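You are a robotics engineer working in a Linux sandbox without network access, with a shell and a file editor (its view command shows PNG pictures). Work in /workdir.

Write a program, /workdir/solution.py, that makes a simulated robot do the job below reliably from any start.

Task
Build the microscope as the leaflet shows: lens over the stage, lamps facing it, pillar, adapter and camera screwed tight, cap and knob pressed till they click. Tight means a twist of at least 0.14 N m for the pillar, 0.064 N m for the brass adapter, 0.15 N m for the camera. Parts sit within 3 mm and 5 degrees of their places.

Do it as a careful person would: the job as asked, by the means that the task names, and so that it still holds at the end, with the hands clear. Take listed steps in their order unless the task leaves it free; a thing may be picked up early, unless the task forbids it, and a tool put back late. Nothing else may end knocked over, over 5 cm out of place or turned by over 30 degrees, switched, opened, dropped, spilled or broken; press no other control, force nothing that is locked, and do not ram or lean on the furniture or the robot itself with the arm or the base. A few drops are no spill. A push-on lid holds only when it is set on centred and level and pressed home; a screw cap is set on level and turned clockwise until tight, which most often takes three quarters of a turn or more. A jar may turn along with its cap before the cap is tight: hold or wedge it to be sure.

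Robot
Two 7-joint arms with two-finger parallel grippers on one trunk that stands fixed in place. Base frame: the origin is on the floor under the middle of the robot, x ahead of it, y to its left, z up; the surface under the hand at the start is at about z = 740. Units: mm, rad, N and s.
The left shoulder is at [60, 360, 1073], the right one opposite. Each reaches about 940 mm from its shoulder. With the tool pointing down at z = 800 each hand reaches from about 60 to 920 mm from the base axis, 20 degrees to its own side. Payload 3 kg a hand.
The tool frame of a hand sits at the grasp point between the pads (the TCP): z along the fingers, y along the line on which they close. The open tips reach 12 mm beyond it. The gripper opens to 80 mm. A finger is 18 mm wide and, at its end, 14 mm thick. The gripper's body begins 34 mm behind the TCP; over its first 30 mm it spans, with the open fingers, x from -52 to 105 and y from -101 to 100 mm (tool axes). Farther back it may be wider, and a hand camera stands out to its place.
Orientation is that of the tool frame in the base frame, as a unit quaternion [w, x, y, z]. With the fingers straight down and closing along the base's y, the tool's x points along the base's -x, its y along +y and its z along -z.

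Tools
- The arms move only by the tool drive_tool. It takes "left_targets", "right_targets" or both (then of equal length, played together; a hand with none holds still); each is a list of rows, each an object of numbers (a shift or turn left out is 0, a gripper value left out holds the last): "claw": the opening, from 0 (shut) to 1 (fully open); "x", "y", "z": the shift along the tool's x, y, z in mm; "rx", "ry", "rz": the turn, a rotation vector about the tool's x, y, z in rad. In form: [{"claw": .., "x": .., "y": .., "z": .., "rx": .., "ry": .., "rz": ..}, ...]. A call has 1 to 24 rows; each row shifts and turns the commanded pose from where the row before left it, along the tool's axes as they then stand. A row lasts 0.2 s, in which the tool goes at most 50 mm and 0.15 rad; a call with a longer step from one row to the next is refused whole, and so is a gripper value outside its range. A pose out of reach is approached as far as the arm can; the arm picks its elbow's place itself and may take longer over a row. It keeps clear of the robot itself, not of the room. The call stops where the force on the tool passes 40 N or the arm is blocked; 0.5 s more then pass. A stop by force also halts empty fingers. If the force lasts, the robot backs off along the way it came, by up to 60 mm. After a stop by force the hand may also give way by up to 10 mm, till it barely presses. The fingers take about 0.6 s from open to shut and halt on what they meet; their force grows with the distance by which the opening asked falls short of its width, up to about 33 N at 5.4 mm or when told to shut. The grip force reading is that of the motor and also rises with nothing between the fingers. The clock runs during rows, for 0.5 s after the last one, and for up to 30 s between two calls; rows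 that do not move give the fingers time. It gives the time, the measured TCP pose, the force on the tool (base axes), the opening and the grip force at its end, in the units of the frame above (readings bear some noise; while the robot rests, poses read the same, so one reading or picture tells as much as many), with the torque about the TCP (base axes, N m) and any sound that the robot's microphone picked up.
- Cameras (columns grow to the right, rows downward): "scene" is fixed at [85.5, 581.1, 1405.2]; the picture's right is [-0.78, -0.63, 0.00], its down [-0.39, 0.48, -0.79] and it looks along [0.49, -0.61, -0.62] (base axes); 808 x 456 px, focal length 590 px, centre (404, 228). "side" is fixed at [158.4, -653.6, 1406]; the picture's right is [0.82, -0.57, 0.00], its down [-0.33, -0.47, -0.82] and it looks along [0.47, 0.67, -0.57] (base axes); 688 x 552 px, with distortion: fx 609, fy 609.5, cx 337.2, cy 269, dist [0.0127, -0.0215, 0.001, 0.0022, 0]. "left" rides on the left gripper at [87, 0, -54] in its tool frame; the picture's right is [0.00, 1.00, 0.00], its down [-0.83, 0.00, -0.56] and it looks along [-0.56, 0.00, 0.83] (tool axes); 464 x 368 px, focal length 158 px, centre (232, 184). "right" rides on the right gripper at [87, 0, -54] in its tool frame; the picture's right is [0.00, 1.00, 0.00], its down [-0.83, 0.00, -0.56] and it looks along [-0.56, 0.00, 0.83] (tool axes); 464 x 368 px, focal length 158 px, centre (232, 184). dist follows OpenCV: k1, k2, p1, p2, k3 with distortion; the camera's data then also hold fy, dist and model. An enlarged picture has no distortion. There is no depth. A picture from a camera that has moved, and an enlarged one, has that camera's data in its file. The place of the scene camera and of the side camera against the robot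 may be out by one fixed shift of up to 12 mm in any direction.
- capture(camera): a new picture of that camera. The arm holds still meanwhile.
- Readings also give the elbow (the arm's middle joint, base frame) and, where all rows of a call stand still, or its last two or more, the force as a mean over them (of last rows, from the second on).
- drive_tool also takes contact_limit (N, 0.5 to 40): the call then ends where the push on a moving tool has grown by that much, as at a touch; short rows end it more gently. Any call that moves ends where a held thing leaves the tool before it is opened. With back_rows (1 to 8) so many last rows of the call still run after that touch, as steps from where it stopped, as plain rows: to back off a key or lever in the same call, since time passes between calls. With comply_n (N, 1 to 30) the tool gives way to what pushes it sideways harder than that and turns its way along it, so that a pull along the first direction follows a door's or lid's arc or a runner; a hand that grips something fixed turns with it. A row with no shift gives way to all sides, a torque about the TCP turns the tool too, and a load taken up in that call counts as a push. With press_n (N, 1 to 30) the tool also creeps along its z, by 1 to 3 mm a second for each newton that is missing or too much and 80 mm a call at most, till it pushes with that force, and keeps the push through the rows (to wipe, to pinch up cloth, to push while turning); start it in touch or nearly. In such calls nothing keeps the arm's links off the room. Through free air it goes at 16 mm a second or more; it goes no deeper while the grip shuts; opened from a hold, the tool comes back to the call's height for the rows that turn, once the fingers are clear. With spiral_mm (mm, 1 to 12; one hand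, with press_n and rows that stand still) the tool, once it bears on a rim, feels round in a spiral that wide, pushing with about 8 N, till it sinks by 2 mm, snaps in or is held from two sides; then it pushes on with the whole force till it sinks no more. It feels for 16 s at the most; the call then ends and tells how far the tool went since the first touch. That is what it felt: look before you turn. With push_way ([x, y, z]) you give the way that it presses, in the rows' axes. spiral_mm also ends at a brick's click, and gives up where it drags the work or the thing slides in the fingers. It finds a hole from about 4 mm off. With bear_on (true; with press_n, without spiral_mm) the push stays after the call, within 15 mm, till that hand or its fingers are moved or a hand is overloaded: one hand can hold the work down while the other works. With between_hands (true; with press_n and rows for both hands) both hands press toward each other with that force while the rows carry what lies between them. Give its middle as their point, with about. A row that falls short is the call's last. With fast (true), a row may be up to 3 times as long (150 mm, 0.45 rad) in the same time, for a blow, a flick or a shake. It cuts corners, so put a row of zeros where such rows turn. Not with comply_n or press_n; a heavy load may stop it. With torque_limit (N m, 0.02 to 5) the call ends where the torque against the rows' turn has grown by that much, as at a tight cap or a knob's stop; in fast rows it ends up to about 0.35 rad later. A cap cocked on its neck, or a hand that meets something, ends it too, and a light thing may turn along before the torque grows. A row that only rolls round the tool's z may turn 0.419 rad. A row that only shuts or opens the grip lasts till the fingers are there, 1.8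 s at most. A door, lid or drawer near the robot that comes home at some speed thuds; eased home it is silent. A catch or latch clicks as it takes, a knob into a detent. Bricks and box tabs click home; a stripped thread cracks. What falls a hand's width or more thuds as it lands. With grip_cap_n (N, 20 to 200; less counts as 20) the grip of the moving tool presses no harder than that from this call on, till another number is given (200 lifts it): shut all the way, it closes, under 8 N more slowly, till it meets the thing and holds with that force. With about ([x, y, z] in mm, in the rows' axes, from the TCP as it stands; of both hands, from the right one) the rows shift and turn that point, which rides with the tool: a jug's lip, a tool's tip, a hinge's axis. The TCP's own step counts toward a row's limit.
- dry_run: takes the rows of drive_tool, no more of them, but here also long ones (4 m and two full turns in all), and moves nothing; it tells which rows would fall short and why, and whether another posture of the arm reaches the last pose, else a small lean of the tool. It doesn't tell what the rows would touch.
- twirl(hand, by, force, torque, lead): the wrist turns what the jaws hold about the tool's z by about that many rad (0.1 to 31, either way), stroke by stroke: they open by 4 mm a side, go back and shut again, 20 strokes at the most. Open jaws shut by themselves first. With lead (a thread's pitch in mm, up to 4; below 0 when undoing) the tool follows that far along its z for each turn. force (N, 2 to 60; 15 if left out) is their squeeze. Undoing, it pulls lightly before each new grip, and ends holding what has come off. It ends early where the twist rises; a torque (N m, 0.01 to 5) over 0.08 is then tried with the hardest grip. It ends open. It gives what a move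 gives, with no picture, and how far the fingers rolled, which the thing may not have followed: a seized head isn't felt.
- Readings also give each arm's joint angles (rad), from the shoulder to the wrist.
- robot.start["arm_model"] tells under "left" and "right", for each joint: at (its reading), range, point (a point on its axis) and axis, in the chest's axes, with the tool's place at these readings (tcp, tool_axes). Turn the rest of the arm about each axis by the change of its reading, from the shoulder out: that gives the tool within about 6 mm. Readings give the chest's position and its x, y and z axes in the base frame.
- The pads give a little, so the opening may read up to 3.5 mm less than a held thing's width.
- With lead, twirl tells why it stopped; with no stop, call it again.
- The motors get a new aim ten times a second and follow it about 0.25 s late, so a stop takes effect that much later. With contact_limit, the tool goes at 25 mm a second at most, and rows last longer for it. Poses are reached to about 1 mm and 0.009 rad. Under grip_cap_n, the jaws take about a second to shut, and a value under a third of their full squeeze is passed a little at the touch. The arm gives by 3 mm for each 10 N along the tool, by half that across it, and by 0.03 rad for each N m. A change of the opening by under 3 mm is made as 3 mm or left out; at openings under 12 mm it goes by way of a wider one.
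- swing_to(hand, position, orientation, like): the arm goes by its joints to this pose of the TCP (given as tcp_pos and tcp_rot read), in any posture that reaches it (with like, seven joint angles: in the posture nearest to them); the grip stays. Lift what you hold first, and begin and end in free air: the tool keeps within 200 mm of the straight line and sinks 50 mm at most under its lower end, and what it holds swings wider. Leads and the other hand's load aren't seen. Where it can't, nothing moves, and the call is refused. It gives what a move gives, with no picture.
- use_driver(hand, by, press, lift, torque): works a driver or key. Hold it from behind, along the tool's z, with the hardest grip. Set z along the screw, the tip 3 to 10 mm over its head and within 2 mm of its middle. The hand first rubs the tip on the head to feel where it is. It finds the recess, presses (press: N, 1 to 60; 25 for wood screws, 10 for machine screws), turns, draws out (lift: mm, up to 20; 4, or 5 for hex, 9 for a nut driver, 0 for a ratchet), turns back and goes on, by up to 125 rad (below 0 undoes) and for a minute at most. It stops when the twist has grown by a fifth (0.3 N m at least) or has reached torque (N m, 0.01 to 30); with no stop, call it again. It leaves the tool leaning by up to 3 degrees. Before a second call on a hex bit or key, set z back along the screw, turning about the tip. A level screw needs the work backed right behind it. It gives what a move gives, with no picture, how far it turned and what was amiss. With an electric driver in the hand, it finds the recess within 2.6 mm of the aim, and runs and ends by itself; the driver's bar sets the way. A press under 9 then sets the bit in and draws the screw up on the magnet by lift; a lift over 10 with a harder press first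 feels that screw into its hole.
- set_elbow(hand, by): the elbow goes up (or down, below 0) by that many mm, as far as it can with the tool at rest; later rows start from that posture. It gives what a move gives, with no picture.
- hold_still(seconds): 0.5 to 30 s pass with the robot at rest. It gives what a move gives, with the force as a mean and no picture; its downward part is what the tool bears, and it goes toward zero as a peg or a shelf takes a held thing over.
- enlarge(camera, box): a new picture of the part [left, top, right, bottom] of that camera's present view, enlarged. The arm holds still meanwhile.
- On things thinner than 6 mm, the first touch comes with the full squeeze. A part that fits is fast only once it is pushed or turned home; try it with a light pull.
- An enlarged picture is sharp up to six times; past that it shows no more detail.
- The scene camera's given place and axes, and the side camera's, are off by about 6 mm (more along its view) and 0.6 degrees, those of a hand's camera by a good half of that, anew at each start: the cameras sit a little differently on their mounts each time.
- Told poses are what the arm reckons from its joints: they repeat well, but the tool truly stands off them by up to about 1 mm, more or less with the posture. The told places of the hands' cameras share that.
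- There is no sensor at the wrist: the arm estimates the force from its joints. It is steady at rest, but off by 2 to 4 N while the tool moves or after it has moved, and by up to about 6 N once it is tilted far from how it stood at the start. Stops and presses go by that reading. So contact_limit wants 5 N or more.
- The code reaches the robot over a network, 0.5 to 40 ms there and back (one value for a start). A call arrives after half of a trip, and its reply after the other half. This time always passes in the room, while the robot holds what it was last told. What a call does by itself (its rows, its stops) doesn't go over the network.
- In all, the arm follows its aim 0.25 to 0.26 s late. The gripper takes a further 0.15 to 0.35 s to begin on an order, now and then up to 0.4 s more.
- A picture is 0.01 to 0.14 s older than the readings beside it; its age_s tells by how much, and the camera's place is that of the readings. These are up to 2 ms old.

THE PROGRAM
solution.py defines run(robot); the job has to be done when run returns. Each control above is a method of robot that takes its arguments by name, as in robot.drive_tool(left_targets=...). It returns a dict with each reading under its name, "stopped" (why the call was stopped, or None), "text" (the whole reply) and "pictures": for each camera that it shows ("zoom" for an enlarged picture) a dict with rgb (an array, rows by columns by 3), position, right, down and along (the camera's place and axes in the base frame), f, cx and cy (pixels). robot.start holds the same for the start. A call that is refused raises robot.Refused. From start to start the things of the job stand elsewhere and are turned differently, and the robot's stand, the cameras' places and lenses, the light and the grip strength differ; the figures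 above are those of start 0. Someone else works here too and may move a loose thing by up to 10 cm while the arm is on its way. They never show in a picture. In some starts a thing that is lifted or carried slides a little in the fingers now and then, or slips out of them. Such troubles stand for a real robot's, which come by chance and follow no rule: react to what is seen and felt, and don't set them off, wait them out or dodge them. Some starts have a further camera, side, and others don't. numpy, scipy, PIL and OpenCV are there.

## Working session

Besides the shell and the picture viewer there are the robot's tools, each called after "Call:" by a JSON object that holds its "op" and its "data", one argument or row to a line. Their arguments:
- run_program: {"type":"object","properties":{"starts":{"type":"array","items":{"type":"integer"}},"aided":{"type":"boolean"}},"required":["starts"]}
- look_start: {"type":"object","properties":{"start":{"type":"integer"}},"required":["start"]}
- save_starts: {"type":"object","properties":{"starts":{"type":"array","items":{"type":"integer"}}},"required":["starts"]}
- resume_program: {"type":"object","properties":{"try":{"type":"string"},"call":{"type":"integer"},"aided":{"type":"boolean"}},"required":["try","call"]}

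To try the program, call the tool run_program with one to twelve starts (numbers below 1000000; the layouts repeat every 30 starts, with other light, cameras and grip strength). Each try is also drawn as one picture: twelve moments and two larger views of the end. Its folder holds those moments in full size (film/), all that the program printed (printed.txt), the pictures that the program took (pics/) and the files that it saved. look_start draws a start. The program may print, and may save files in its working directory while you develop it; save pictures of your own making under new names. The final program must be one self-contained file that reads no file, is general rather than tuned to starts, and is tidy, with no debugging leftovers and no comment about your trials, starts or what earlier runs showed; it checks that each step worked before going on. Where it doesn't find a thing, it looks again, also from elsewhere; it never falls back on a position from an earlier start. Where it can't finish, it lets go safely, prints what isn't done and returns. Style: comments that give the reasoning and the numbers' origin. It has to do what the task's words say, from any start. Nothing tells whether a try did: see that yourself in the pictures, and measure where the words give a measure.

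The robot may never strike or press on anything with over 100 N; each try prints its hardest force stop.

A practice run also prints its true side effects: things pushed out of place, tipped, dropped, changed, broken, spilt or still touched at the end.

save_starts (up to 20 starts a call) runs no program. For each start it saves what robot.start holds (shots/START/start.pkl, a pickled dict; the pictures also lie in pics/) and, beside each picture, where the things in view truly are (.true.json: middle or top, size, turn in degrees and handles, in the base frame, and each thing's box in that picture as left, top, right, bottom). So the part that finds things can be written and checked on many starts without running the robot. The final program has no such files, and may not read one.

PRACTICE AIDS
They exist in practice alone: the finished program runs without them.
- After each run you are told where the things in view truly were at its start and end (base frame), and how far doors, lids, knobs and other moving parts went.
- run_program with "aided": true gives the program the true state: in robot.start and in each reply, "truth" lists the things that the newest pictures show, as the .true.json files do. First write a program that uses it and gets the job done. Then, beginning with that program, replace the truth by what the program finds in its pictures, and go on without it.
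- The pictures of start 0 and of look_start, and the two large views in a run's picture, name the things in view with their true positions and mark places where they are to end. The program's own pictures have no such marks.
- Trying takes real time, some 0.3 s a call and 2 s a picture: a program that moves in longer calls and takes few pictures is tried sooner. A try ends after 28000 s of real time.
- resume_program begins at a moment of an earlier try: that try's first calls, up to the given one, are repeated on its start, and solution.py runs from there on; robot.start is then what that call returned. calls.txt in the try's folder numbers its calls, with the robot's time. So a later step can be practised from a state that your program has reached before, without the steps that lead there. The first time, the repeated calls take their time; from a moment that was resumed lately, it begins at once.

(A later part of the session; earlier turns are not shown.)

```bash
cd /workdir && cat src/g_look.py src/h_bench.py src/i_scout.py; cat dev/wrap.py
```

```text
# ----------------------------------------------------------------------------
# Looking. Only the hand cameras are used: they get close, and what is measured
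# with a hand's own camera shares that arm's errors, which then cancel.
# ----------------------------------------------------------------------------

LOOK_DISTANCES = (165, 210, 270, 340, 420)
SHARPEST_ZOOM = 6


def snap(hand, points, border):
    """A picture from where the hand stands, enlarged to the points and a border (mm) around them."""
    wide = hand.wide
    local = apply(inverse(hand.pose @ hand.lens @ hand.mount), points)
    depth = np.maximum(local[:, 2:], 20.0)
    pixels, pad = wide["f"] * local[:, :2] / depth + [wide["cx"], wide["cy"]], wide["f"] * border / depth
    size = np.array(wide["rgb"].shape[1::-1], float)
    low, high = np.clip((pixels - pad).min(0), 0, size), np.clip((pixels + pad).max(0), 0, size)
    span = size * max(((high - low) / size).max(), 1 / SHARPEST_ZOOM)
    corner = np.clip((low + high - span) / 2, 0, size - span)
    reply = hand.rig.call("enlarge", camera=hand.side, box=[round(v) for v in np.r_[corner, corner + span]])
    return View(reply["pictures"]["zoom"], hand)


def aimed(hand, target, yaw, tilt, distance):
    """The tool pose from which the camera looks straight at the target."""
    axes = tool_axes(yaw, tilt)
    return pose(target - axes @ apply(hand.lens, Z * distance), axes)


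def take_stand(hand, tools, costs, subject=None):
    """Go to the cheapest of the poses that is in free air and in reach, counting what it hides of the subject.
    Gives whether there was one."""
    things = hand.obstacles()
    order = np.argsort(costs)
    best = (math.inf, None, None)
    for batch in np.array_split(order, math.ceil(len(order) / 12)):
        if costs[batch[0]] > best[0]:
            break
        batch = batch[hand.room(tools[batch], things, load=hand.load) >= FREE_AIR + 3]
        for i, postures in zip(batch, hand.arm.solve(tools[batch])):
            for posture in postures[:1]:
                cost = costs[i] + hand.arm.strain(posture) + 0.15 * np.abs(posture - hand.posture).max()
                if subject:
                    cost += 4 * hidden_share(subject, apply(tools[i], EYE), things)
                if cost < best[0] and hand.arm_room([posture], things)[0] > 15:
                    best = (cost, tools[i], posture)
    if best[1] is None:
        return False
    hand.travel(*best[1:])
    hand.rig.rest()
    return True


def hidden_share(subject, eye, things):
    points, normals, areas, _ = subject.model.samples
    points, normals = apply(subject.pose, points), normals @ subject.pose[:3, :3].T
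    weights = areas * np.maximum((normals * unit(eye - points)).sum(1), 0)
    return weights @ hidden(points, eye, [thing for thing in things if thing is not subject]) / weights.sum()


def look_from(hand, target, yaw, tilt, distance):
    """Stand for a look at a point, as near as can be to the given direction and distance."""
    options = np.array(list(itertools.product((0, -0.2, 0.2, -0.4, 0.4, -0.7, 0.7), (0, -0.15, 0.15, -0.3),
                                              (0, 30, 60, 100, 150))))
    tools = np.array([aimed(hand, target, *(option + [yaw, tilt, distance])) for option in options])
    return take_stand(hand, tools, np.abs(options) @ [4, 8, 0.015])


def close_up(hand, thing, earlier=(), border=18.0):
    """A near picture of a thing, from another side than the earlier views."""
    middle = thing.middle
    options = np.array(list(itertools.product(np.arange(-180, 180, 15) * DEG, (0, 0.3, -0.25), LOOK_DISTANCES)))
    options = options[options[:, 2] > 1.9 * thing.model.radius]
    tools = np.array([aimed(hand, middle, *option) for option in options])
    costs = options[:, 2] / 120 + 0.8 * np.abs(options[:, 1] - 0.1)
    for view in earlier:
        costs += 2.5 * np.maximum(np.cos(options[:, 0] - heading(middle - view.pose[:3, 3])), 0)
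    if not take_stand(hand, tools, costs, thing):
        raise Trouble(f"the {hand.side} hand has no place to look at the {thing.name} from")
    return snap(hand, apply(thing.pose, thing.model.shell), border)
# ----------------------------------------------------------------------------
# Finding things on the bench
# ----------------------------------------------------------------------------

TABLE_HEIGHT = 740.0  # roughly, from the task; the foot's measured pose takes over once it is found
PART_AREA = ((-185, -390), (285, 400))  # where parts can lie, in the foot's frame
LEAFLET_AREA = ((180, -170), (360, 170))
SURE = 0.5  # share of its edges that a thing meets when it is truly there: right fits meet 0.6 to 1, wrong places 0.3
FAINT = 0.2  # merit under which a part counts as not seen
KIT = [("camera", CAMERA), ("cap", CAP), ("adapter", ADAPTER), ("focus arm", FOCUS_ARM), ("pillar", PILLAR),
       ("disc", DISC), ("lens", LENS), ("sleeve", SLEEVE), ("lamp", LAMP), ("lamp", LAMP), ("knob", KNOB)]


@functools.lru_cache(maxsize=None)
def resting_attitudes(model):
    """On each of its six sides or leaning, as over the board's edge; every 20 degrees."""
    found, leaning = [], [X - 2 * Z, 2 * X - Z] if model.round or len(model.alike) > 1 else []
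    for down, yaw in itertools.product([-Z, Z, X, -X, Y, -Y] + leaning, range(0, 360, 20)):
        attitude = turn(Z * yaw * DEG) @ shortest_turn(down, -Z)
        if all(model.twist(attitude, other) > 0.15 for other in found):
            found.append(attitude)
    return found


def square(middle, reach):
    return middle[:2] + reach * np.array([[-1, -1], [1, 1]])


class Bench:
    """The foot with all that is fixed around it, the leaflet, and the parts."""

    def __init__(self, rig):
        self.rig = rig
        self.foot, self.board, self.table = Thing("foot", FOOT), Thing("board", WORK_BOARD), Thing("table", TABLE)
        self.leaflet = Thing("leaflet", LEAFLET, margin=2.0)
        self.parts = [Thing(name, model) for name, model in KIT]
        self.fixed = [self.foot, self.board, self.table, self.leaflet]  # and the parts, once they are built in
        self.unseen = Thing("unseen room", None)
        rig.things += self.fixed + self.parts + [self.unseen]

    def scenery(self, but=()):
        return [thing for thing in self.rig.known(but) if thing in self.fixed + self.parts]

    def loose(self, but=()):
        return self.scenery(but=[*self.fixed, *but])

    def refit(self, thing, views):
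        """Measure a thing that is in place anew, as each posture sees it a little off. Only the foot can have been
        pushed far, and it takes along all that is built on it."""
        before = thing.pose
        spread = {FOOT: (2, 2, 0.6, 5e-4, 5e-4, 0.007), PILLAR: (1, 1, 0.6, 0.002, 0.002, 1e-4)}.get(
            thing.model, (2, 2, 0.8, 0.007, 0.007, 0.03))
        share, _ = fit_edges(thing, views, self.scenery(), spread, (3, 2, *FINE))
        if thing is not self.foot:
            if share < 0.8 * SURE or not thing.model.alike_poses(thing.pose, before, 4):
                thing.pose = before
            return
        if share < SURE + 0.1:
            guesses = [thing.pose] + [before @ pose(way * reach, turn(Z * yaw)) for way in circle(8)
                                      for reach in (7, 15) for yaw in (0, -0.1, 0.1)]
            if self.best_fit(thing, guesses, views, (*spread[:5], 0.03)) < SURE:
                thing.pose = before
        for part in self.built():
            part.pose = thing.pose @ inverse(before) @ part.pose

    def built(self):
        return [part for part in self.parts if part in self.fixed]

    def behind_foot(self, point):
        """Whether a point lies between the pillar's place and the leaflet, where the hand won't fit later."""
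        x, y, _ = apply(inverse(self.board.pose), point)
        return x > PILLAR_X + 10 and abs(y) < 140

    def area(self, box):
        """A box in the board's frame as one in the base frame."""
        corners = apply(self.board.pose, [(x, y, 0) for x, _ in box for _, y in box])
        return np.array([corners.min(0), corners.max(0)])[:, :2]

    def floor(self, points):
        """The height of the table, the board, the pedestal or the foot under each point. Nothing rests on the
        leaflet, whose pictures of the parts would be taken for them, so there the floor is far down."""
        points = points[..., :2] @ np.eye(2, 3) + self.board.pose[2, 3] * Z
        local = apply(inverse(self.board.pose), points)
        height = np.full(local.shape[:-1], TABLE_TOP)
        for solid, top in zip(WORK_BOARD.solids[:2] + FOOT.solids[:1], (BOARD_TOP, BOARD_TOP + 8, 0)):
            local[..., 2] = top - 1
            height[solid.distance(apply(solid.back, local)) < 0] = top
        local = apply(inverse(self.leaflet.pose), points)
        height[(local[..., 0] > -3) & (np.abs(local[..., 1]) < LEAFLET.high[1] + 10)] = -TABLE_HEIGHT
        return height + self.board.pose[2, 3]

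    def find_level(self, model, views, box, height, yaws, step):
        """Where a large thing may stand level at a known height, the best pose first."""
        evidence = Evidence(views, [])
        guesses = sweep(evidence, model, [turn(Z * yaw) for yaw in yaws], box,
                        lambda points: np.full(points.shape[:-1], height), step, 6)
        found = [climb(evidence.judge(model, guess), guess, model.middle, (step, step, 0, 0, 0, 0.05), self.rig.random)
                 for guess in guesses]
        return [at for _, at in sorted(found, key=lambda entry: -entry[0])]

    def find_leaflet(self, views):
        """The leaflet only matters as an obstacle."""
        height = self.board.pose[2, 3] + TABLE_TOP - 1
        guesses = self.find_level(LEAFLET_ON_MAT, views, self.area(LEAFLET_AREA), height, np.arange(-24, 25, 3) * DEG, 8)
        if self.best_fit(self.leaflet, guesses, views, (10, 10, 0.3, 0.0005, 0.0005, 0.04), scale=2.2) < SURE:
            raise Trouble("the leaflet was not found")

    def best_fit(self, thing, guesses, views, spread, scale=1.0, merit=lambda at: 0.0):
        """Fit the thing by its edges from each guess and keep the best; gives the share of its edges that met.
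        As edges hold on to whatever lies nearest, the best fits are shaken and fitted again."""
        model, others = thing.model, self.scenery(but=[thing])
        for reaches, keep, shakes in (((5, 3, 1.8), 5, 3), ((4, 2.5, 1.5), 2, 5), ((4, 2.5, 1.5), 3, 0), (FINE, 1, 0)):
            fits = []
            for thing.pose in guesses:
                fits.append((*fit_edges(thing, views, others, spread, scale * np.array(reaches)), thing.pose))
            usual = np.median([count for _, count, _ in fits]) + 1
            # An edge that is met speaks for a pose as much as one that is missed speaks against it.
            fits.sort(key=lambda fit: (0.5 - fit[0]) * fit[1] / usual - merit(fit[2]))
            best = []
            for _, _, at in fits:
                if len(best) < keep and not any(model.alike_poses(at, other) for other in best):
                    best.append(at)
            guesses = best + [model.changed(at, 0.8 * likely_changes(spread) @ self.rig.random.normal(size=6))
                              for at in best * shakes]
        thing.pose = guesses[0]
        return fits[0][0]

    def candidates(self, part, views, box, count):
        """Where the part may lie within a box, by its colours: (merit, pose), the best first."""
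        model, evidence, found = part.model, Evidence(views, self.scenery(but=[part])), []

        def merit(poses):
            points = model.samples[0][::2] @ poses[:, :3, :3].transpose(0, 2, 1) + poses[:, None, :3, 3]
            gap = (points[..., 2] - self.floor(points)).min(1)
            return judge(poses) - 0.015 * np.maximum(gap - 2, 0) - 0.03 * np.maximum(-gap - 1, 0)

        step, swivel = float(np.clip(model.radius / 7, 4, 8)), min(0.25, 9 / model.radius)
        for guess in sweep(evidence, model, resting_attitudes(model), box, self.floor, step, count):
            judge = evidence.judge(model, guess)
            found.append(climb(merit, guess, model.middle, [4] * 3 + [swivel] * 3, self.rig.random))
        return sorted(found, key=lambda entry: -entry[0])

    def assign(self, parts, views, box):
        """Find the parts in views from afar. A small part's shape fits into a larger one's outline, so whichever
        explains the most goes first, and those that wanted the same place look again."""
        def best(part):
            others, fits = self.scenery(but=[part]), []
            evidence, guesses = Evidence(views, others), [at for _, at in self.candidates(part, views, box, 8)]
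            if part.model is PILLAR:  # standing, it mirrors the board and has no colour to be found by
                guesses.append(self.board.pose @ pose(PILLAR_PEG))
            for part.pose in guesses + part.likely:
                showing = [view for view in views if view.inside(view.project(part.middle)[0])] or views[:1]
                share, _ = fit_edges(part, showing, others, (4, 4, 3, 0.15, 0.15, 0.15), (5, 3, 2, 1.5))
                clash = any(overlap(part, other) > 5 for other in [self.leaflet] + self.loose(but=[part]))
                fits.append((evidence.merit(part.model, part.pose) + share - 0.5 - clash, part.pose))
            part.pose = None
            return max(fits, key=lambda fit: fit[0])

        for part in parts:
            part.pose = None
        waiting = {part: best(part) for part in parts}
        while waiting:
            part = max(waiting, key=lambda p: waiting[p][0] * p.model.radius)
            merit, at = waiting.pop(part)
            if merit > FAINT:
                part.pose, part.margin, part.astray = at, 3.0, False
                for other, (_, wanted) in waiting.items():
                    if part.distance(apply(wanted, other.model.shell), 5).min() < 2:
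                        waiting[other] = best(other)

    def pinpoint(self, part, views):
        """Find the part within 25 mm of where it is believed to be. Gives the share of its edges that met.

        Colours hardly tell which way up a stubby part is, so every attitude that they allow is tried."""
        model, evidence = part.model, Evidence(views, self.scenery(but=[part]))
        found = self.candidates(part, views, square(part.middle, 25), 6)
        guesses = [model.changed(at, np.r_[0, 0, 0, flip * at[:3, 0]])
                   for at in [part.pose] + [at for _, at in found[:3]] for flip in (0, math.pi)]
        top, middle = found[0][0], apply(found[0][1], model.middle)
        tumbled = [pose(middle - a @ model.middle, a) for a in resting_attitudes(model)]
        guesses += [at for at in part.likely if pose_gap(at, part.pose)[0] < 60]
        guesses += [at for at in tumbled if evidence.merit(model, at) > top - (0.5 if at[2, 2] > 0.99 else 0.3)]
        return self.best_fit(part, guesses, views, np.repeat([4, min(0.25, 7 / model.radius)], 3),
                             merit=lambda at: 0.5 * evidence.merit(model, at) + 0.04 * at[2, 2])
# ----------------------------------------------------------------------------
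# Where to look
# ----------------------------------------------------------------------------

WORKSPACE = ((400, -250), (800, 300))  # where a foot could stand for both arms to work on it
# Room that may hold something before it has been looked at: parts as high as the pillar, and the leaflet behind them.
UNSEEN_TABLE = Model([Box((250, 700), (-1000, 1000), (600, 935), MAT), Box((700, 1200), (-1000, 1000), (600, 1015), MAT)])
UNSEEN_BENCH = Model([Box((-200, 215), (-1000, 1000), (-100, 165), MAT),
                      Box((0, 100), (-330, 330), (0, 300), MAT, frame=pose((185, 0, TABLE_TOP), turn(Y * 27 * DEG)))])


def explore(bench, attempt):
    """The first look round: the foot, the cameras' mounts, the leaflet, the parts. Each attempt looks from elsewhere."""
    rig, foot = bench.rig, bench.foot
    for thing in bench.fixed:
        thing.pose = None
    bench.unseen.model, bench.unseen.pose = UNSEEN_TABLE, np.eye(4)
    views = []
    for hand in rig.hands:
        hand.other.park()
        look_from(hand, np.array([580, hand.sign * (60 + 90 * attempt), TABLE_HEIGHT]), -0.5 * hand.sign, 0, 520)
        views.append(View(rig.call("capture", camera=hand.side)["pictures"][hand.side], hand))
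    at = bench.find_level(FOOT_ON_BOARD, views, WORKSPACE, TABLE_HEIGHT, np.arange(-30, 31, 6) * DEG, 14)[0]
    foot.pose = bench.board.pose = bench.table.pose = bench.unseen.pose = at
    bench.unseen.model = UNSEEN_BENCH

    # The foot seen from all round is the gauge for the cameras, which sit up to 8 mm off their told places.
    gauge, views = [], []
    for hand in rig.hands[::-1]:
        hand.other.park()
        for yaw, tilt, distance in ((40, 0, 340), (0, 25, 400), (0, -30, 320), (-45, 10, 340), (-95, 0, 340)):
            if not look_from(hand, foot.middle, hand.sign * (yaw + 7 * attempt) * DEG, tilt * DEG, distance):
                continue
            gauge.append(snap(hand, apply(at, FOOT.shell), 25))
            if tilt > 20:  # this one also sees the leaflet
                views.append(snap(hand, apply(at, [(x, y, z) for x, z in ((200, -24), (380, 240)) for y in (-310, 310)]), 0))
        views += scan(bench, hand)
    share, _ = fit_edges(foot, gauge, [], (10, 10, 10, 0.01, 0.01, 0.1), (20, 14, 10, 7, 5, 3, 2, 1.5, 1.2, 1), True)
    if share < SURE:
        raise Trouble("the foot was not found")
    bench.board.pose = bench.table.pose = foot.pose
    bench.find_leaflet(views)
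    bench.assign(bench.parts, views, bench.area(PART_AREA))
    bench.unseen.pose = None


def scan(bench, hand):
    """Views of the hand's half of the bench: four cells, each from two sides."""
    cells = [apply(bench.board.pose, (x, hand.sign * y, -10)) for x, y in ((-70, 90), (-70, 270), (145, 270), (145, 90))]
    return look_over(hand, [(cell, -45) for cell in cells] + [(cell, 25) for cell in cells[::-1]], 105)


def look_over(hand, sights, reach):
    """Steep views of squares of the bench, given as (middle, yaw). The yaw is varied a little, so that no two
    searches see the same."""
    return [snap(hand, middle + reach * np.array([X + Y, X - Y, Y - X, -X - Y]), 0) for middle, yaw in sights
            if look_from(hand, middle, hand.sign * (yaw + hand.rig.random.uniform(-8, 8)) * DEG, -8 * DEG, 340)]


def nearer_hands(rig, point):
    return sorted(rig.hands, key=lambda hand: -hand.sign * point[1])


def search(bench, part, everywhere):
    """Look for a part around where it was last, or for all the loose parts all over the bench."""
    if everywhere or part.pose is None:
        views = []
        for hand in bench.rig.hands:
            hand.other.park()
            views += scan(bench, hand)
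        bench.assign([p for p in bench.parts if p not in bench.fixed], views, bench.area(PART_AREA))
    else:
        middle, hand = np.append(part.middle[:2], bench.floor(part.middle)), nearer_hands(bench.rig, part.middle)[0]
        hand.other.park()
        if views := look_over(hand, [(middle, yaw) for yaw in (-70, 0, 60)], 150):
            bench.assign([part], views, square(middle, 150))


def close_ups(hand, thing, border=18.0, also=None):
    """Near pictures from two sides. Pictures of a second thing from the same places share their errors."""
    hand.other.park()
    views, others = [], []
    for _ in range(2):
        views.append(close_up(hand, thing, views, border))
        if also:
            others.append(snap(hand, apply(also.pose, also.model.shell), 15))
    return (views, others) if also else views


def locate(bench, part):
    """Measure a part's pose from near by. Where it isn't, search for it, farther each time."""
    for searches in range(4):
        if part.pose is not None and not part.astray:
            believed = part.pose
            if bench.pinpoint(part, close_ups(nearer_hands(bench.rig, part.middle)[0], part)) > SURE:
                part.margin = 1.0
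                for other in bench.loose(but=[part]):  # what was seen from afar in the same place was a mistake
                    other.astray = overlap(part, other) > 5
                return
            part.pose, part.astray = believed, True
        if searches < 3:
            search(bench, part, everywhere=searches > 0)
    raise Trouble(f"the {part.name} was not found")
"""development wrapper: logs and records a run of the program in src"""
import sys; sys.path.insert(0,'/workdir/dev')
exec(open('/workdir/dev/load.py').read())
from rec import Rec
import traceback
_run=run; G=globals(); S={}
def desc(k): t=k.at@k.grip.tool; return '%s tilt%d z%.0f lean%.0f yaw%.0f o%.0f c%.1f'%(k.hand.side[0],k.grip.tilt,k.grip.tool[2,3],np.degrees(angle_between(t[:3,2],-Z)),np.degrees(heading(t[:3,1]))-90,k.opening-k.grip.width,k.cost)
def show(a):
    if isinstance(a,Dock): return desc(a)
    if isinstance(a,Step): a=a.part
    if isinstance(a,Thing): return a.name+(' None' if a.pose is None else ' %s t%.0f'%(a.middle.round(1),np.degrees(angle_between(a.pose[:3,2],Z))))
    if isinstance(a,Hand): return a.side[0]
    if isinstance(a,(bool,int,float,np.bool_,np.floating)): return '%.2f'%a
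    return ''
def traced(name,after=False):
    f=G[name]
    def g(*a,**k):
        if not after: S['R'].log(name,*filter(None,map(show,a)))
        r=f(*a,**k)
        if after: S['R'].log(name,*filter(None,map(show,a)),'->',show(r))
        return r
    G[name]=g
for n in 'take put_down hand_over insert screw regrip search lay_aside centre_lens drag make_room survey'.split():
    if n in G: traced(n)
for n in 'locate lower'.split(): traced(n,True)
def delta(a,b,m):
    return '%s %s'%((apply(b,m.middle)-apply(a,m.middle)).round(1),np.degrees(turn_vector(b[:3,:3]@a[:3,:3].T)).round(1))
def moved(name,pick):
    f=G[name]
    def g(*a,**k):
        t=pick(a); p=t.pose; r=f(*a,**k); S['R'].log('   ~',name,t.name,delta(p,t.pose,t.model),'%.2f'%S.get('share',0)); return r
    G[name]=g
_fit=fit_edges
def fit_edges(*a,**k):
    r=_fit(*a,**k); S['share']=r[0]; return r
_ms=measure_swing
def measure_swing(B,h):
    _ms(B,h); S['R'].log('   ~ swing %.1f mm'%(swing_of(B)[1]*90))
_bf=Bench.best_fit
def best_fit(*a,**k):
    S['share']=r=_bf(*a,**k); return r
Bench.best_fit=best_fit
_push=push
def push(hand,axis,force):
    _push(hand,axis,force); S['R'].log('   push',hand.read('mean force').round(),hand.pose[:3,3].round(1))
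moved('glance',lambda a:a[2]); moved('check_hold',lambda a:a[1].held)
_refit=Bench.refit
def refit(B,t,v):
    p=t.pose; _refit(B,t,v); S['R'].log('   ~ refit',t.name,delta(p,t.pose,t.model),'%.2f'%S.get('share',0))
Bench.refit=refit
_order=Hand._order
def order(s,control,aim,**k):
    try: return _order(s,control,aim,**k)
    finally:
        st=s.rig.reading.get('stopped'); heard=re.search(r'heard:[^\n|]*',s.rig.reading.get('text',''))
        if st or heard or 'press_n' in k: S['R'].log('   !',s.side[0],s.pose[:3,3].round(1),'F',s.read('wrist_force').round(),'w%.1f'%s.width,(st or '')[:70],heard.group(0) if heard else '')
Hand._order=order
_build=build_in
def build_in(bench,step,attempt):
    S['bench']=bench
    pickle.dump(state(bench),open('state_%04d.pkl'%S['R'].n,'wb')); S['R'].log('=====',step.part.name,'cpu%.0f'%(time.process_time()-S['R'].cpu)); _build(bench,step,attempt)
def state(B):
    return dict(things=[(t.name,t.pose,t.margin,t.astray,t in B.fixed) for t in B.fixed[:4]+B.parts],hands=[(h.mount,h.cast,h.lens,{k:v for k,v in h.wide.items()}) for h in B.rig.hands],arm=B.rig.reading['arm_model'],order=[B.parts.index(s.part) for s in S['steps']],fast=[(s.fast,s.turned) for s in S['steps']])
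def restore(B,st):
    for t,(n,p,m,a,f) in zip(B.fixed[:4]+B.parts,st['things']):
        t.pose,t.margin,t.astray=p,m,a
        if f and t not in B.fixed: B.fixed.append(t)
    for h,(m,c,l,w) in zip(B.rig.hands,st['hands']): h.mount,h.cast,h.lens,h.wide=m,c,l,w
_steps=leaflet_steps
def leaflet_steps(B):
    S['steps']=_steps(B); return list(S['steps'])
def run(robot):
    R=S['R']=Rec(robot); G['print']=R.log
    try: _run(R)
    except Exception: R.log(traceback.format_exc())
    R.log('end cpu%.0f'%(time.process_time()-R.cpu))

def resume(robot,folder,n,upto=None):
    """go on from a saved state"""
    import types
    st=pickle.load(open('/workdir/runs/%s/state_%04d.pkl'%(folder,n),'rb'))
    with open('/workdir/runs/%s/calls.pkl'%folder,'rb') as h: first=pickle.load(h)[2]
    start={**first,**robot.start}; start['arm_model']=first['arm_model']
    from rec import pics
    start['pictures']=pics(first)['pictures']
    class P:
        Refused=robot.Refused
        def __getattr__(s,k): return getattr(robot,k)
    p=P(); p.start=start
    R=S['R']=Rec(p); G['print']=R.log
    try:
        B=Bench(Rig(R)); restore(B,st); steps=leaflet_steps(B)
        for s,i in zip(steps,st['order']): s.part=B.parts[i]; s.fast=s.part in B.fixed
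        for s,(f,t) in zip(steps,st.get('fast',[])): s.fast,s.turned=f,t
        for s in [s for s in steps[:upto] if s.part not in B.fixed]+[s for s in steps if s.part.model in (LAMP,CAMERA) and not upto]:
            if not persist(B,steps,functools.partial(build_in,B,s)): break
        persist(B,steps,lambda _:[h.park() for h in B.rig.hands])
    except Exception: R.log(traceback.format_exc())
    R.log('end')
```

```bash
cd /workdir && cat src/b_solids.py src/d_vision.py
```

```text
# ----------------------------------------------------------------------------
# Solids. One description of each part serves the picture search (coloured
# surface points), the fine fit (edges) and the clearance checks (distance).
# ----------------------------------------------------------------------------

SKIN = 0.25  # solids are shrunk by this for sight lines, so that they don't hide their own edges
HOUSING = 20.0  # sight lines end this far from the camera, outside its own housing


def slab(origin, ray, low, high):
    """Stretch of each ray (0 at the origin, 1 at its end) between two parallel planes."""
    ray = np.where(np.abs(ray) < 1e-9, 1e-9, ray)
    a, b = (low - origin) / ray, (high - origin) / ray
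    return np.minimum(a, b), np.maximum(a, b)


def greatest(v):
    """Of the three coordinates; many times faster than max along so short an axis."""
    return np.maximum(np.maximum(v[..., 0], v[..., 1]), v[..., 2])


def circle(count):
    a = (np.arange(count) + 0.5) * 2 * math.pi / count
    return np.stack([np.cos(a), np.sin(a), 0 * a], 1)


def spread(low, high, step):
    count = max(1, round((high - low) / step))
    return low + (np.arange(count) + 0.5) * (high - low) / count


def ticks(low, high, step):
    return np.linspace(low, high, math.ceil((high - low) / step) + 1)


def edge_rows(point, tangent, normal_a, normal_b, fillet):
    """Edge samples as rows: point, tangent, the two faces' normals, fillet radius.

    Of a rounded edge the fillet's centre line is kept, from which the outline
    follows for any direction of view.
    """
    point, tangent, normal_a, normal_b = np.broadcast_arrays(point, tangent, normal_a, normal_b)
    return np.column_stack([point - fillet * (normal_a + normal_b), tangent, normal_a, normal_b,
                            np.full(len(point), float(fillet))])


class Cylinder:
    """A cylinder along its frame's z; with a bore, a tube."""

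    def __init__(self, diameter, z0, z1, colour, bore=0.0, fillet=0.0, frame=None, top=None):
        self.r, self.z0, self.z1, self.bore = diameter / 2, z0, z1, bore / 2
        self.colour, self.top, self.fillet = colour, top or colour, fillet
        self.frame = np.eye(4) if frame is None else frame
        self.back = inverse(self.frame)

    def edges(self, eye, step):
        rows = []
        for radius, side, fillet in ((self.r, 1, self.fillet), (self.bore, -1, 0.0)):
            if radius:
                out = circle(max(16, round(2 * math.pi * round(radius) / step)))
                for z, face in ((self.z0, -Z), (self.z1, Z)):
                    rows.append(edge_rows(out * radius + z * Z, np.cross(Z, out), side * out, face, fillet))
        reach = math.hypot(eye[0], eye[1])
        if reach > self.r * 1.05:
            z = spread(0, 1, step / max(1, round(self.z1 - self.z0)))
            z = self.z0 + self.fillet + z * (self.z1 - self.z0 - 2 * self.fillet)
            for side in (1, -1):
                a = heading(eye) + side * math.acos(self.r / reach)
                out = np.array([math.cos(a), math.sin(a), 0])
                lean = 0.01 * unit([eye[0], eye[1], 0])
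                rows.append(edge_rows(out * self.r + z[:, None] * Z, Z, out + lean, out - lean, 0.0))
        return np.vstack(rows)

    def entry(self, origin, ray):
        """Where along each ray (0 to 1) it enters the solid; infinite where it doesn't."""
        t0, t1 = slab(origin[:, 2], ray[:, 2], self.z0 + SKIN, self.z1 - SKIN)
        o, d = origin[:, :2], ray[:, :2]
        a = np.maximum((d * d).sum(1), 1e-9)
        b = (o * d).sum(1) / a
        radius = self.r - SKIN - 0.3 * self.fillet
        root = b * b - ((o * o).sum(1) - radius ** 2) / a
        half = np.sqrt(np.maximum(root, 0))
        t0 = np.maximum(np.maximum(t0, -b - half), 0)
        t1 = np.minimum(np.minimum(t1, -b + half), 1)
        hit = (root > 0) & (t1 > t0)
        if self.bore:
            widest = np.maximum(np.linalg.norm(o + t0[:, None] * d, axis=1),
                                np.linalg.norm(o + t1[:, None] * d, axis=1))
            hit &= widest > self.bore + SKIN
        return np.where(hit, t0, np.inf)

    def distance(self, p):
        radial = np.hypot(p[..., 0], p[..., 1])
        a = np.maximum(radial - self.r, self.bore - radial) if self.bore else radial - self.r
        b = np.maximum(self.z0 - p[..., 2], p[..., 2] - self.z1)
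        return np.hypot(np.maximum(a, 0), np.maximum(b, 0)) + np.minimum(np.maximum(a, b), 0)

    def surface(self, step):
        """Patches as (points, normals, area of each, colour)."""
        out = circle(max(8, round(2 * math.pi * self.r / step)))
        z = spread(self.z0, self.z1, step)
        side = (out[None] * self.r + z[:, None, None] * Z).reshape(-1, 3)
        patches = [(side, np.tile(out, (len(z), 1)),
                    2 * math.pi * self.r * (self.z1 - self.z0) / len(side), self.colour)]
        ring = np.vstack([circle(max(4, round(2 * math.pi * r / step))) * r
                          for r in spread(self.bore, self.r, step)])
        area = math.pi * (self.r ** 2 - self.bore ** 2) / len(ring)
        for z, face, colour in ((self.z0, -Z, self.colour), (self.z1, Z, self.top)):
            patches.append((ring + z * Z, np.tile(face, (len(ring), 1)), area, colour))
        return patches

    def shell(self, step):
        """Points on the surface, the rims among them."""
        out = circle(max(8, round(2 * math.pi * self.r / step)))
        return (out[None] * self.r + ticks(self.z0, self.z1, step)[:, None, None] * Z).reshape(-1, 3)


class Box:
    """A box given by its spans; with a hole, a square tube along z."""

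    def __init__(self, xs, ys, zs, colour, fillet=0.0, hole=0.0, corner=0.0, frame=None):
        spans = np.array([xs, ys, zs], float)
        self.half = (spans[:, 1] - spans[:, 0]) / 2
        self.colour, self.fillet, self.hole, self.corner = colour, fillet, hole / 2, corner
        self.frame = (np.eye(4) if frame is None else frame) @ pose(spans.mean(1))
        self.back = inverse(self.frame)

    def edges(self, eye, step):
        rows, axes = [], np.eye(3)
        for k in range(3):
            if k == 2 and self.corner:
                continue
            i, j = (k + 1) % 3, (k + 2) % 3
            length = self.half[k] - max(self.fillet, self.corner)
            along = spread(-1, 1, step / max(1, round(length)))[:, None] * length * axes[k]
            for a in (axes[i], -axes[i]):
                for b in (axes[j], -axes[j]):
                    rows.append(edge_rows(along + (a + b) * self.half, axes[k], a, b, self.fillet))
        if self.hole:
            for out in (X, Y, -X, -Y):
                along = spread(-0.8, 0.8, 0.4)[:, None] * self.hole * np.cross(Z, out)
                rows.append(edge_rows(along + out * self.hole + self.half[2] * Z, np.cross(Z, out), -out, Z, 0.0))
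        return np.vstack(rows)

    def entry(self, origin, ray):
        half = self.half - SKIN - 0.3 * self.fillet
        t0, t1 = slab(origin.T, ray.T, -half[:, None], half[:, None])
        t0, t1 = functools.reduce(np.maximum, t0, 0.0), functools.reduce(np.minimum, t1, 1.0)
        return np.where(t1 > t0, t0, np.inf)

    def distance(self, p):
        d = np.abs(p) - self.half
        outside = np.maximum(d, 0)
        return np.sqrt(np.einsum("...i,...i", outside, outside)) + np.minimum(greatest(d), 0)

    def surface(self, step):
        patches, axes = [], np.eye(3)
        for k in range(3):
            i, j = (k + 1) % 3, (k + 2) % 3
            grid = (spread(-self.half[i], self.half[i], step)[:, None, None] * axes[i]
                    + spread(-self.half[j], self.half[j], step)[None, :, None] * axes[j]).reshape(-1, 3)
            area = 4 * self.half[i] * self.half[j] / len(grid)
            for face in (axes[k], -axes[k]):
                patches.append((grid + face * self.half, np.tile(face, (len(grid), 1)), area, self.colour))
        return patches

    def shell(self, step):
        """Points on the surface, the edges and corners among them."""
        grid = np.stack(np.meshgrid(*[ticks(-h, h, step) for h in self.half]), -1).reshape(-1, 3)
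        return grid[self.distance(grid) > -1e-6]


class Model:
    """A rigid body made of solids. Marks are circles (centre, diameter) on its top or, at z = 0, its underside."""

    def __init__(self, solids, marks=(), round_=False, alike=()):
        self.solids, self.marks, self.round = solids, marks, round_
        self.alike = [np.eye(3), *alike]  # turns about its middle after which it looks the same
        size = max(float(np.ptp(s.shell(100.0), axis=0).max()) for s in solids)
        self.shell = np.vstack([apply(s.frame, s.shell(max(6.0, size / 25))) for s in solids])
        self.low, self.high = self.shell.min(0), self.shell.max(0)
        self.middle = (self.low + self.high) / 2
        self.radius = float(np.linalg.norm(self.shell - self.middle, axis=1).max())

    def distance(self, points):
        return np.min([s.distance(apply(s.back, points)) for s in self.solids], axis=0)

    def hides(self, points, eye):
        return np.isfinite(self.entries(points, eye - points - HOUSING * unit(eye - points))).any(0)

    def entries(self, origins, rays):
        return np.array([s.entry(apply(s.back, origins), rays @ s.frame[:3, :3]) for s in self.solids])

    def twist(self, a, b):
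        """The angle between two attitudes, as far as it shows."""
        if self.round:
            return min(angle_between(a[:, 2], b @ same[:, 2]) for same in self.alike)
        return math.acos(min(1.0, max(np.trace(a.T @ b @ same) - 1 for same in self.alike) / 2 + 1e-9))

    def alike_poses(self, a, b, shift=2.0, angle=0.1):
        return (np.linalg.norm(apply(a, self.middle) - apply(b, self.middle)) < shift
                and self.twist(a[:3, :3], b[:3, :3]) < angle)

    def changed(self, at, change):
        """The pose after three shifts and three turns about the middle, in the base's axes."""
        middle = apply(at, self.middle)
        return pose(middle + change[:3], turn(change[3:6])) @ shifted(at, -middle)

    def samples(self):
        """Some 200 patches of the outer surface: points, normals, areas and colours."""
        step = math.sqrt(sum(len(p) * a for s in self.solids for p, _, a, _ in s.surface(self.radius)) / 220)
        patches = [(apply(s.frame, p), n @ s.frame[:3, :3].T, np.full(len(p), a), np.full(len(p), c))
                   for s in self.solids for p, n, a, c in s.surface(step)]
        columns = [np.concatenate(column) for column in zip(*patches)]
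        outer = self.distance(columns[0] + 0.3 * columns[1]) > 0.1
        return [column[outer] for column in columns]

    def edges(self, eye, step):
        """Edge samples for an eye: points, tangents, which of them show, and which are outline."""
        rows = []
        for s in self.solids:
            e = s.edges(apply(s.back, eye), step)
            e[:, :12] = (e[:, :12].reshape(-1, 3) @ s.frame[:3, :3].T).reshape(-1, 12)
            e[:, :3] += s.frame[:3, 3]
            rows.append(e)
        for centre, diameter in self.marks:
            out = circle(max(12, round(math.pi * round(diameter) / step)))
            face = Z if centre[2] else -Z
            rows.append(edge_rows(out * diameter / 2 + centre, np.cross(Z, out), face, face, 0.0))
        e = np.vstack(rows)
        point, tangent, a, b, fillet = e[:, :3], e[:, 3:6], e[:, 6:9], e[:, 9:12], e[:, 12]
        sight = unit(eye - point)
        faces_a, faces_b = (a * sight).sum(1) > 0, (b * sight).sum(1) > 0
        outline = faces_a != faces_b
        across = unit(np.cross(tangent, sight))
        across *= np.sign((across * (a + b)).sum(1))[:, None]
        point = point + fillet[:, None] * np.where(outline[:, None], across, unit(a + b))
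        # Inside the outline a rounded edge is only a soft shade and can't be measured.
        shows = (outline | (faces_a & (fillet < 0.7))) & ~self.hides(point, eye)
        return point, tangent, shows, outline


class Thing:
    """A model at a pose in the base frame; the pose is None while it is not known."""

    def __init__(self, name, model, at=None, margin=0.0):
        self.name, self.model, self.pose, self.margin = name, model, at, margin
        self.astray = False  # it is known not to be at that pose any more
        self.likely = []     # poses off the ground into which it may have dropped

    @property
    def middle(self):
        return apply(self.pose, self.model.middle)

    def distance(self, points, horizon):
        """Distance of each point less the thing's margin; exact only up to the horizon."""
        local = apply(inverse(self.pose), points)
        out = greatest(np.maximum(self.model.low - local, local - self.model.high))
        near = out < horizon
        if near.any():
            out[near] = self.model.distance(local[near])
        return out - self.margin


def overlap(a, b):
    """How deep two things reach into each other."""
    return max(-p.distance(apply(q.pose, q.model.shell), 0).min() - p.margin for p, q in ((a, b), (b, a)))


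def hidden(points, eye, things):
    """Which points are out of the eye's sight behind any of the things."""
    out = np.zeros(len(points), bool)
    ray = points - eye
    for thing in things:
        share = np.clip(ray @ (thing.middle - eye) / (ray * ray).sum(1), 0, 1)
        near = ~out & (np.linalg.norm(eye + share[:, None] * ray - thing.middle, axis=1) < thing.model.radius + 1)
        if near.any():
            back = inverse(thing.pose)
            out[near] = thing.model.hides(apply(back, points[near]), apply(back, eye))
    return out
# ----------------------------------------------------------------------------
# Pictures
# ----------------------------------------------------------------------------

# The materials as Gaussians in log(red / green), log(blue / green) and log(brightness against the white foot):
# colour, mean, spread. Glossy black and bare metal mirror the blue board, and the board has deep shadows.
MATERIALS = [
    (BOARD, (-0.56, 0.40, -0.38), (0.05, 0.035, 0.22)), (MAT, (-0.48, -0.16, -0.65), (0.06, 0.045, 0.3)),
    (BOARD, (-0.53, 0.40, -0.95), (0.08, 0.055, 0.3)),
    (BLACK, (-0.04, 0.06, -1.50), (0.06, 0.06, 0.33)), (BLACK, (-0.20, 0.15, -1.70), (0.12, 0.12, 0.28)),
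    (LIGHT, (-0.01, 0.02, -0.25), (0.045, 0.05, 0.3)), (LIGHT, (-0.20, 0.16, -0.35), (0.11, 0.1, 0.22)),
    (BLUE, (-0.70, 0.73, -0.55), (0.22, 0.11, 0.35)), (BLUE, (-0.42, 0.55, -0.45), (0.08, 0.08, 0.3)),
    (RED, (1.05, -0.05, -0.40), (0.25, 0.12, 0.45)), (RED, (0.60, 0.12, -0.90), (0.25, 0.13, 0.4)),
    (GOLD, (0.12, -1.08, -0.60), (0.2, 0.25, 0.6))]


def camera_pose(picture):
    axes = np.column_stack([picture["right"], picture["down"], picture["along"]])
    return pose(picture["position"], Rotation.from_matrix(axes).as_matrix())


class View:
    """A hand camera's picture, with the arms as they stood when it was taken."""

    def __init__(self, picture, hand):
< truncated lines 307-318 >
...property
    def eye(self):
        return self.pose[:3, 3]

    def project(self, points):
        """Pixels and depths."""
        local = apply(inverse(self.pose), points)
        depth = np.maximum(local[..., 2:], 1.0)
        return self.centre + self.f * local[..., :2] / depth, depth[..., 0]

    def inside(self, pixels, border=0):
        return ((pixels > border) & (pixels < self.size - 1 - border)).all(-1)

    def chances(self):
        """For every second pixel, the chance of each colour. The board and the mat serve as grey cards."""
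        logs = np.log(self.smooth[::2, ::2] + 3.5)
        hues = np.dstack([logs[..., 0] - logs[..., 1], logs[..., 2] - logs[..., 1], logs.max(2)])
        cards = [hues - np.float32(mean) for _, mean, _ in MATERIALS[:2]]
        cards = np.vstack([card[np.hypot(card[..., 0], card[..., 1]) < 0.15] for card in cards])
        if len(cards) > 0.05 * hues[..., 0].size:
            self.hand.cast = np.median(cards, axis=0)
        likelihoods = np.zeros((MIXED, *hues.shape[:2]), np.float32)
        for colour, mean, spread in MATERIALS:
            offs = (hues - np.float32(self.hand.cast + mean)) / np.float32(spread)
            likelihoods[colour] += np.exp(-0.5 * np.einsum("ijk,ijk->ij", offs, offs)) / np.prod(spread)
        chances = likelihoods / (likelihoods.sum(0) + 1.0)  # 1 stands for all the colours that are none of these
        chances[[BLACK, LIGHT]] += 0.15 * chances[[LIGHT, BLACK]]  # glare makes black light, and shade white dark
        return chances

    def _layer(self, thing):
        """The thing's distance and colour along the ray of every fourth pixel; kept while it stays in place."""
        if thing not in self.layers or not np.array_equal(self.layers[thing][0], thing.pose):
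            grid = np.dstack(np.meshgrid(*[np.arange(0, n, 4) for n in self.size]))
            back = inverse(thing.pose)
            rays = unit(np.dstack([(grid - self.centre) / self.f, np.ones(grid.shape[:2])]))
            rays, eye = rays @ (back @ self.pose)[:3, :3].T, apply(back, self.eye)
            near = np.linalg.norm(np.cross(rays, thing.model.middle - eye), axis=2) < thing.model.radius
            entries = thing.model.entries(eye + HOUSING * rays[near], 2000 * rays[near])
            distance, colour = np.full(near.shape, np.inf, np.float32), np.full(near.shape, MIXED)
            distance[near] = HOUSING + 2000 * entries.min(0)
            colour[near] = np.array([solid.colour for solid in thing.model.solids])[entries.argmin(0)]
            self.layers[thing] = thing.pose.copy(), distance, colour
        return self.layers[thing][1:]

    def gains(self, scenery):
        """For every second pixel: how much better each colour explains it than the scenery does (a log ratio),
        and how far the scenery is. Where an arm is in the way, that distance is 0."""
        def grown(mask, by):
            mask = cv2.resize(mask.astype(np.uint8), self.chances.shape[:0:-1], interpolation=cv2.INTER_NEAREST)
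            return cv2.dilate(mask, np.ones((by, by), np.uint8))

        arms = np.min([self._layer(thing)[0] for thing in self.arms], axis=0)
        distance, explained = np.full(arms.shape, np.inf, np.float32), 0.25
        if scenery:
            distances, colours = map(np.array, zip(*map(self._layer, scenery)))
            distance, colours = distances.min(0), np.take_along_axis(colours, distances.argmin(0)[None], 0)[0]
            rivals = [*self.chances, np.maximum(self.chances[LIGHT], 0.2)]
            explained = np.max([grown(colours == colour, 3) * rival for colour, rival in enumerate(rivals)], axis=0)
        distance = cv2.resize(distance, self.chances.shape[:0:-1], interpolation=cv2.INTER_NEAREST)
        distance[grown(arms < 140, 7) > 0] = 0  # the own fingers, blurred and only roughly modelled
        distance[grown(np.isfinite(arms) & (arms >= 140), 1) > 0] = 0
        return np.log((self.chances + 0.05) / (explained + 0.05)).astype(np.float32), distance

    def edges_near(self, thing, scenery, reach):
        """For the thing's edges in sight, the picture's edges within reach (mm) of them.

        Gives the points; for each the direction in which a shift shows, the gap in mm
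        along it, and how clear the edge is (0 to 1); and which points are outline.
        """
        step = max(1.5, thing.model.radius / 25)
        points, tangents, shows, outline = thing.model.edges(apply(inverse(thing.pose), self.eye), step)
        points, tangents = apply(thing.pose, points), tangents @ thing.pose[:3, :3].T
        pixels, depth = self.project(points)
        shows &= self.inside(pixels, 4)
        shows[shows] = ~hidden(points[shows], self.eye, [t for t in scenery + self.arms if t is not thing])
        points, pixels, scale = points[shows], pixels[shows], self.f / depth[shows]
        if not len(points):
            return points, points, scale, scale, outline[shows]
        along = unit(self.project(points + 0.1 * tangents[shows])[0] - pixels)
        across = along[:, ::-1] * [-1, 1]
        half = int(np.clip(math.ceil(reach * np.median(scale)), 2, 40))
        offsets = np.arange(-half - 2, half + 3)
        grid = (pixels[:, None, None] + np.arange(-2, 3)[:, None, None] * along[:, None, None]
                + offsets[:, None] * across[:, None, None]).astype(np.float32).reshape(len(points), -1, 2)
        profile = cv2.remap(self.smooth, grid, None, cv2.INTER_LINEAR, borderMode=cv2.BORDER_REPLICATE)
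        profile = profile.reshape(len(points), 5, -1, 3).mean(1)
        slope = np.linalg.norm(profile[:, 2:] - profile[:, :-2], axis=2) / 2
        before, here, after = slope[:, :-2], slope[:, 1:-1], slope[:, 2:]
        # Grain grows with the brightness, so an edge is judged against that.
        level = here / (1.2 + 0.02 * profile[:, 2:-2].mean(2))
        merit = (here >= before) * (here >= after) * np.sqrt(np.minimum(level, 6))
        merit *= np.exp(-(offsets[2:-2] / half) ** 2)
        pick = np.arange(len(points)), merit.argmax(1)
        a, b, c = before[pick], here[pick], after[pick]
        found = pick[1] - half + np.clip(0.5 * (a - c) / np.minimum(a - 2 * b + c, -1e-6), -0.5, 0.5)
        clarity = np.clip((level[pick] - 0.6) / 1.4, 0, 1) * (merit[pick] > 0)
        ways = np.column_stack([across, -(across * (pixels - self.centre)).sum(1) / self.f]) @ self.pose[:3, :3].T
        return points, ways, found / scale, clarity, outline[shows]


POSTURE_ERROR = 0.5   # by how much an arm's told pose differs from posture to posture
EDGE_ERROR = 0.14     # of a thing's place in one picture; its samples are not independent
FINE = (1.8, 1.2, 0.9, 0.7)  # how far edges are sought in the last rounds of a fit


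def likely_changes(spread):
    return np.diag(spread) if np.ndim(spread) == 1 else spread


def fit_edges(thing, views, scenery, spread=(3, 3, 3, 0.15, 0.15, 0.15), reaches=(2.5, *FINE), calibrate=False):
    """Move the thing till its edges meet those in the views (Gauss-Newton with robust weights).

    The spread (three shifts, three turns) tells how far it is likely to be off; as a matrix, its columns are the
    likely changes. Each view may be shifted by its arm's error. With calibrate, the mounts of the cameras are found
    as well. Gives the share of the edges that were met, and their number in a view.
    """
    hands = sorted({view.hand for view in views}, key=lambda hand: hand.side) if calibrate else []
    changes = likely_changes(spread)
    sigmas = np.r_[np.ones(6), [POSTURE_ERROR] * 3 * len(views), np.repeat((4, 0.01) * len(hands), 3)]
    state, first = np.zeros(len(sigmas)), thing.pose
    mounts = [hand.mount for hand in hands]
    for reach in reaches:
        rows, gaps, clarities = [], [], []
        for i, view in enumerate(views):
            shift, told = slice(6 + 3 * i, 9 + 3 * i), view.told
            view.told = shifted(told, state[shift])
            points, ways, gap, clarity, _ = view.edges_near(thing, scenery, reach)
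            row = np.zeros((len(points), len(state)))
            row[:, :6], row[:, shift] = np.hstack([ways, np.cross(points - thing.middle, ways)]) @ changes, -ways
            if calibrate:
                column = len(state) - 6 * (len(hands) - hands.index(view.hand))
                levers = np.cross(points - view.eye, ways)
                row[:, column:column + 6] = -np.hstack([ways @ view.pose[:3, :3], levers @ view.pose[:3, :3]])
            view.told = told
            rows.append(row)
            gaps.append(gap)
            clarities.append(clarity)
        weights = np.concatenate([clarity / max(len(clarity), 60) for clarity in clarities]) / EDGE_ERROR ** 2
        rows, gaps = np.vstack(rows), np.concatenate(gaps)
        step = np.zeros(len(state))
        for width in (1.0, 0.6, 0.45, 0.45):
            trust = weights / (1 + ((rows @ step - gaps) / (width * reach)) ** 2) ** 2
            step = np.linalg.solve(rows.T @ (rows * trust[:, None]) + np.diag(sigmas ** -2.0),
                                   rows.T @ (trust * gaps) - state / sigmas ** 2)
        state += step
        thing.pose = thing.model.changed(first, changes @ state[:6])
        for hand, mount, change in zip(hands, mounts, state[6 + 3 * len(views):].reshape(-1, 6)):
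            hand.mount = mount @ pose(change[:3], turn(change[3:]))
    met = np.concatenate(clarities) * np.exp(-((rows @ step - gaps) / (0.8 * reaches[-1])) ** 2)
    # A thing that has all but left the pictures proves nothing by the few edges that remain.
    return float(met.sum() / max(len(met), 15 + 30 * len(views))), len(met) / len(views)


class Evidence:
    """What a set of views says about where a thing may be, given the rest of the scenery."""

    def __init__(self, views, scenery):
        self.maps = {view: view.gains(scenery) for view in views}

    def _sample(self, view, points):
        """The points' pixels in the view's maps, whether they are in sight, and the ways to the eye."""
        pixels, depth = view.project(points)
        seen = view.inside(pixels, 1) & (depth > 1)
        column, row = np.moveaxis(np.where(seen[..., None], pixels / 2 + 0.5, 0).astype(int), -1, 0)
        rays = view.eye - points
        length = np.sqrt(np.einsum("...i,...i", rays, rays))
        return row, column, seen & (self.maps[view][1][row, column] > length - 12), rays / length[..., None]

    def at_points(self, points):
        """Each colour's mean gain over the views that see a point."""
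        total, count = np.zeros((MIXED, *points.shape[:-1]), np.float32), np.full(points.shape[:-1], 0.7, np.float32)
        for view, (gains, _) in self.maps.items():
            row, column, seen, _ = self._sample(view, points)
            total += gains[:, row, column] * seen
            count += seen
        return total / count

    def judge(self, model, near):
        """A function that gives poses near the given one their merit: the mean gain over the model's outline
        and over the views that show it, scaled so that a full match on a plain ground is about 1."""
        points, normals, areas, colours = model.samples
        shares = {view: self._sample(view, apply(near, points))[2].mean() for view in self.maps}
        views = {view: areas * ~model.hides(points + 0.5 * normals, apply(inverse(near), view.eye))
                 for view, share in shares.items() if share > 0.4 * max(shares.values())}
        full = 0.75 * areas.sum() * (0.3 + len(views))  # the mean outline is a quarter of the surface; the most gain is 3

        def merit(poses):
            rotations = poses[:, :3, :3].transpose(0, 2, 1)
            placed, facing, total = points @ rotations + poses[:, None, :3, 3], normals @ rotations, np.zeros(len(poses))
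            for view, open_areas in views.items():
                row, column, seen, rays = self._sample(view, placed)
                gains = self.maps[view][0][colours, row, column]
                shown = open_areas * seen * np.maximum(np.einsum("...i,...i", facing, rays), 0)
                total += (shown * np.minimum(gains, 1.6 * gains)).sum(1)  # a wrong colour tells more than a right one
            return total / full

        return merit

    def merit(self, model, at):
        return float(self.judge(model, at)(at[None])[0])


def climb(score, start, middle, spread, random, rounds=6, crowd=90):
    """The best pose near the start and its score (cross-entropy method). Spread: three shifts and three turns."""
    pivot = apply(start, middle)
    mean, spread, best = np.zeros(6), np.array(spread, float), (-math.inf, start)
    for _ in range(rounds):
        changes = mean + spread * np.vstack([np.zeros(6), random.normal(size=(crowd, 6))])
        poses = np.tile(np.eye(4), (len(changes), 1, 1))
        poses[:, :3, :3] = Rotation.from_rotvec(changes[:, 3:]).as_matrix() @ start[:3, :3]
        poses[:, :3, 3] = pivot + changes[:, :3] - poses[:, :3, :3] @ middle
        scores = score(poses)
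        elite = np.argsort(-scores)[:crowd // 8]
        mean, spread = changes[elite].mean(0), 0.3 * spread + 0.7 * changes[elite].std(0)
        best = max(best, (scores[elite[0]], poses[elite[0]]), key=lambda entry: entry[0])
    return best


def sweep(evidence, model, attitudes, box, floor, step, count):
    """Try the model in each attitude all over a box (low and high x, y), resting on the floor, a function
    of points. Gives the poses that do best, no two alike."""
    points, _, areas, colours = model.samples
    border = math.ceil(model.radius / step) + 1
    xs, ys = (np.arange(low - border * step, high + (border + 1) * step, step) for low, high in zip(*box))
    ground = np.dstack(np.meshgrid(xs, ys, indexing="ij"))
    ground = np.dstack([ground, floor(ground)])
    lifts = [np.append(a[:2] @ -model.middle, -(model.shell @ a[2]).min()) for a in attitudes]
    cells = [np.round((points @ a.T + lift) / step).astype(int) for a, lift in zip(attitudes, lifts)]
    levels = np.arange(max(cell[:, 2].max() for cell in cells) + 1) * step
    volume = evidence.at_points((ground + levels[:, None, None, None] * Z).astype(np.float32))
    nx, ny = len(xs) - 2 * border, len(ys) - 2 * border
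    scores = np.zeros((len(attitudes), nx, ny), np.float32)
    for layer, cell in zip(scores, cells):
        for (i, j, k), area, colour in zip(cell + [border, border, 0], areas.tolist(), colours):
            layer += area * volume[colour, k, i:i + nx, j:j + ny]
    found = []
    for _ in range(count):
        a, i, j = np.unravel_index(scores.argmax(), scores.shape)
        found.append(pose(ground[i + border, j + border] + lifts[a], attitudes[a]))
        alike = [model.twist(attitudes[a], other) < 0.6 for other in attitudes]
        around = np.s_[max(i - border, 0):i + border, max(j - border, 0):j + border]
        scores[(alike, *around)] = -np.inf
        scores[(slice(None), *around)] *= 0.94  # so that other places get their turn, too
    return found
```

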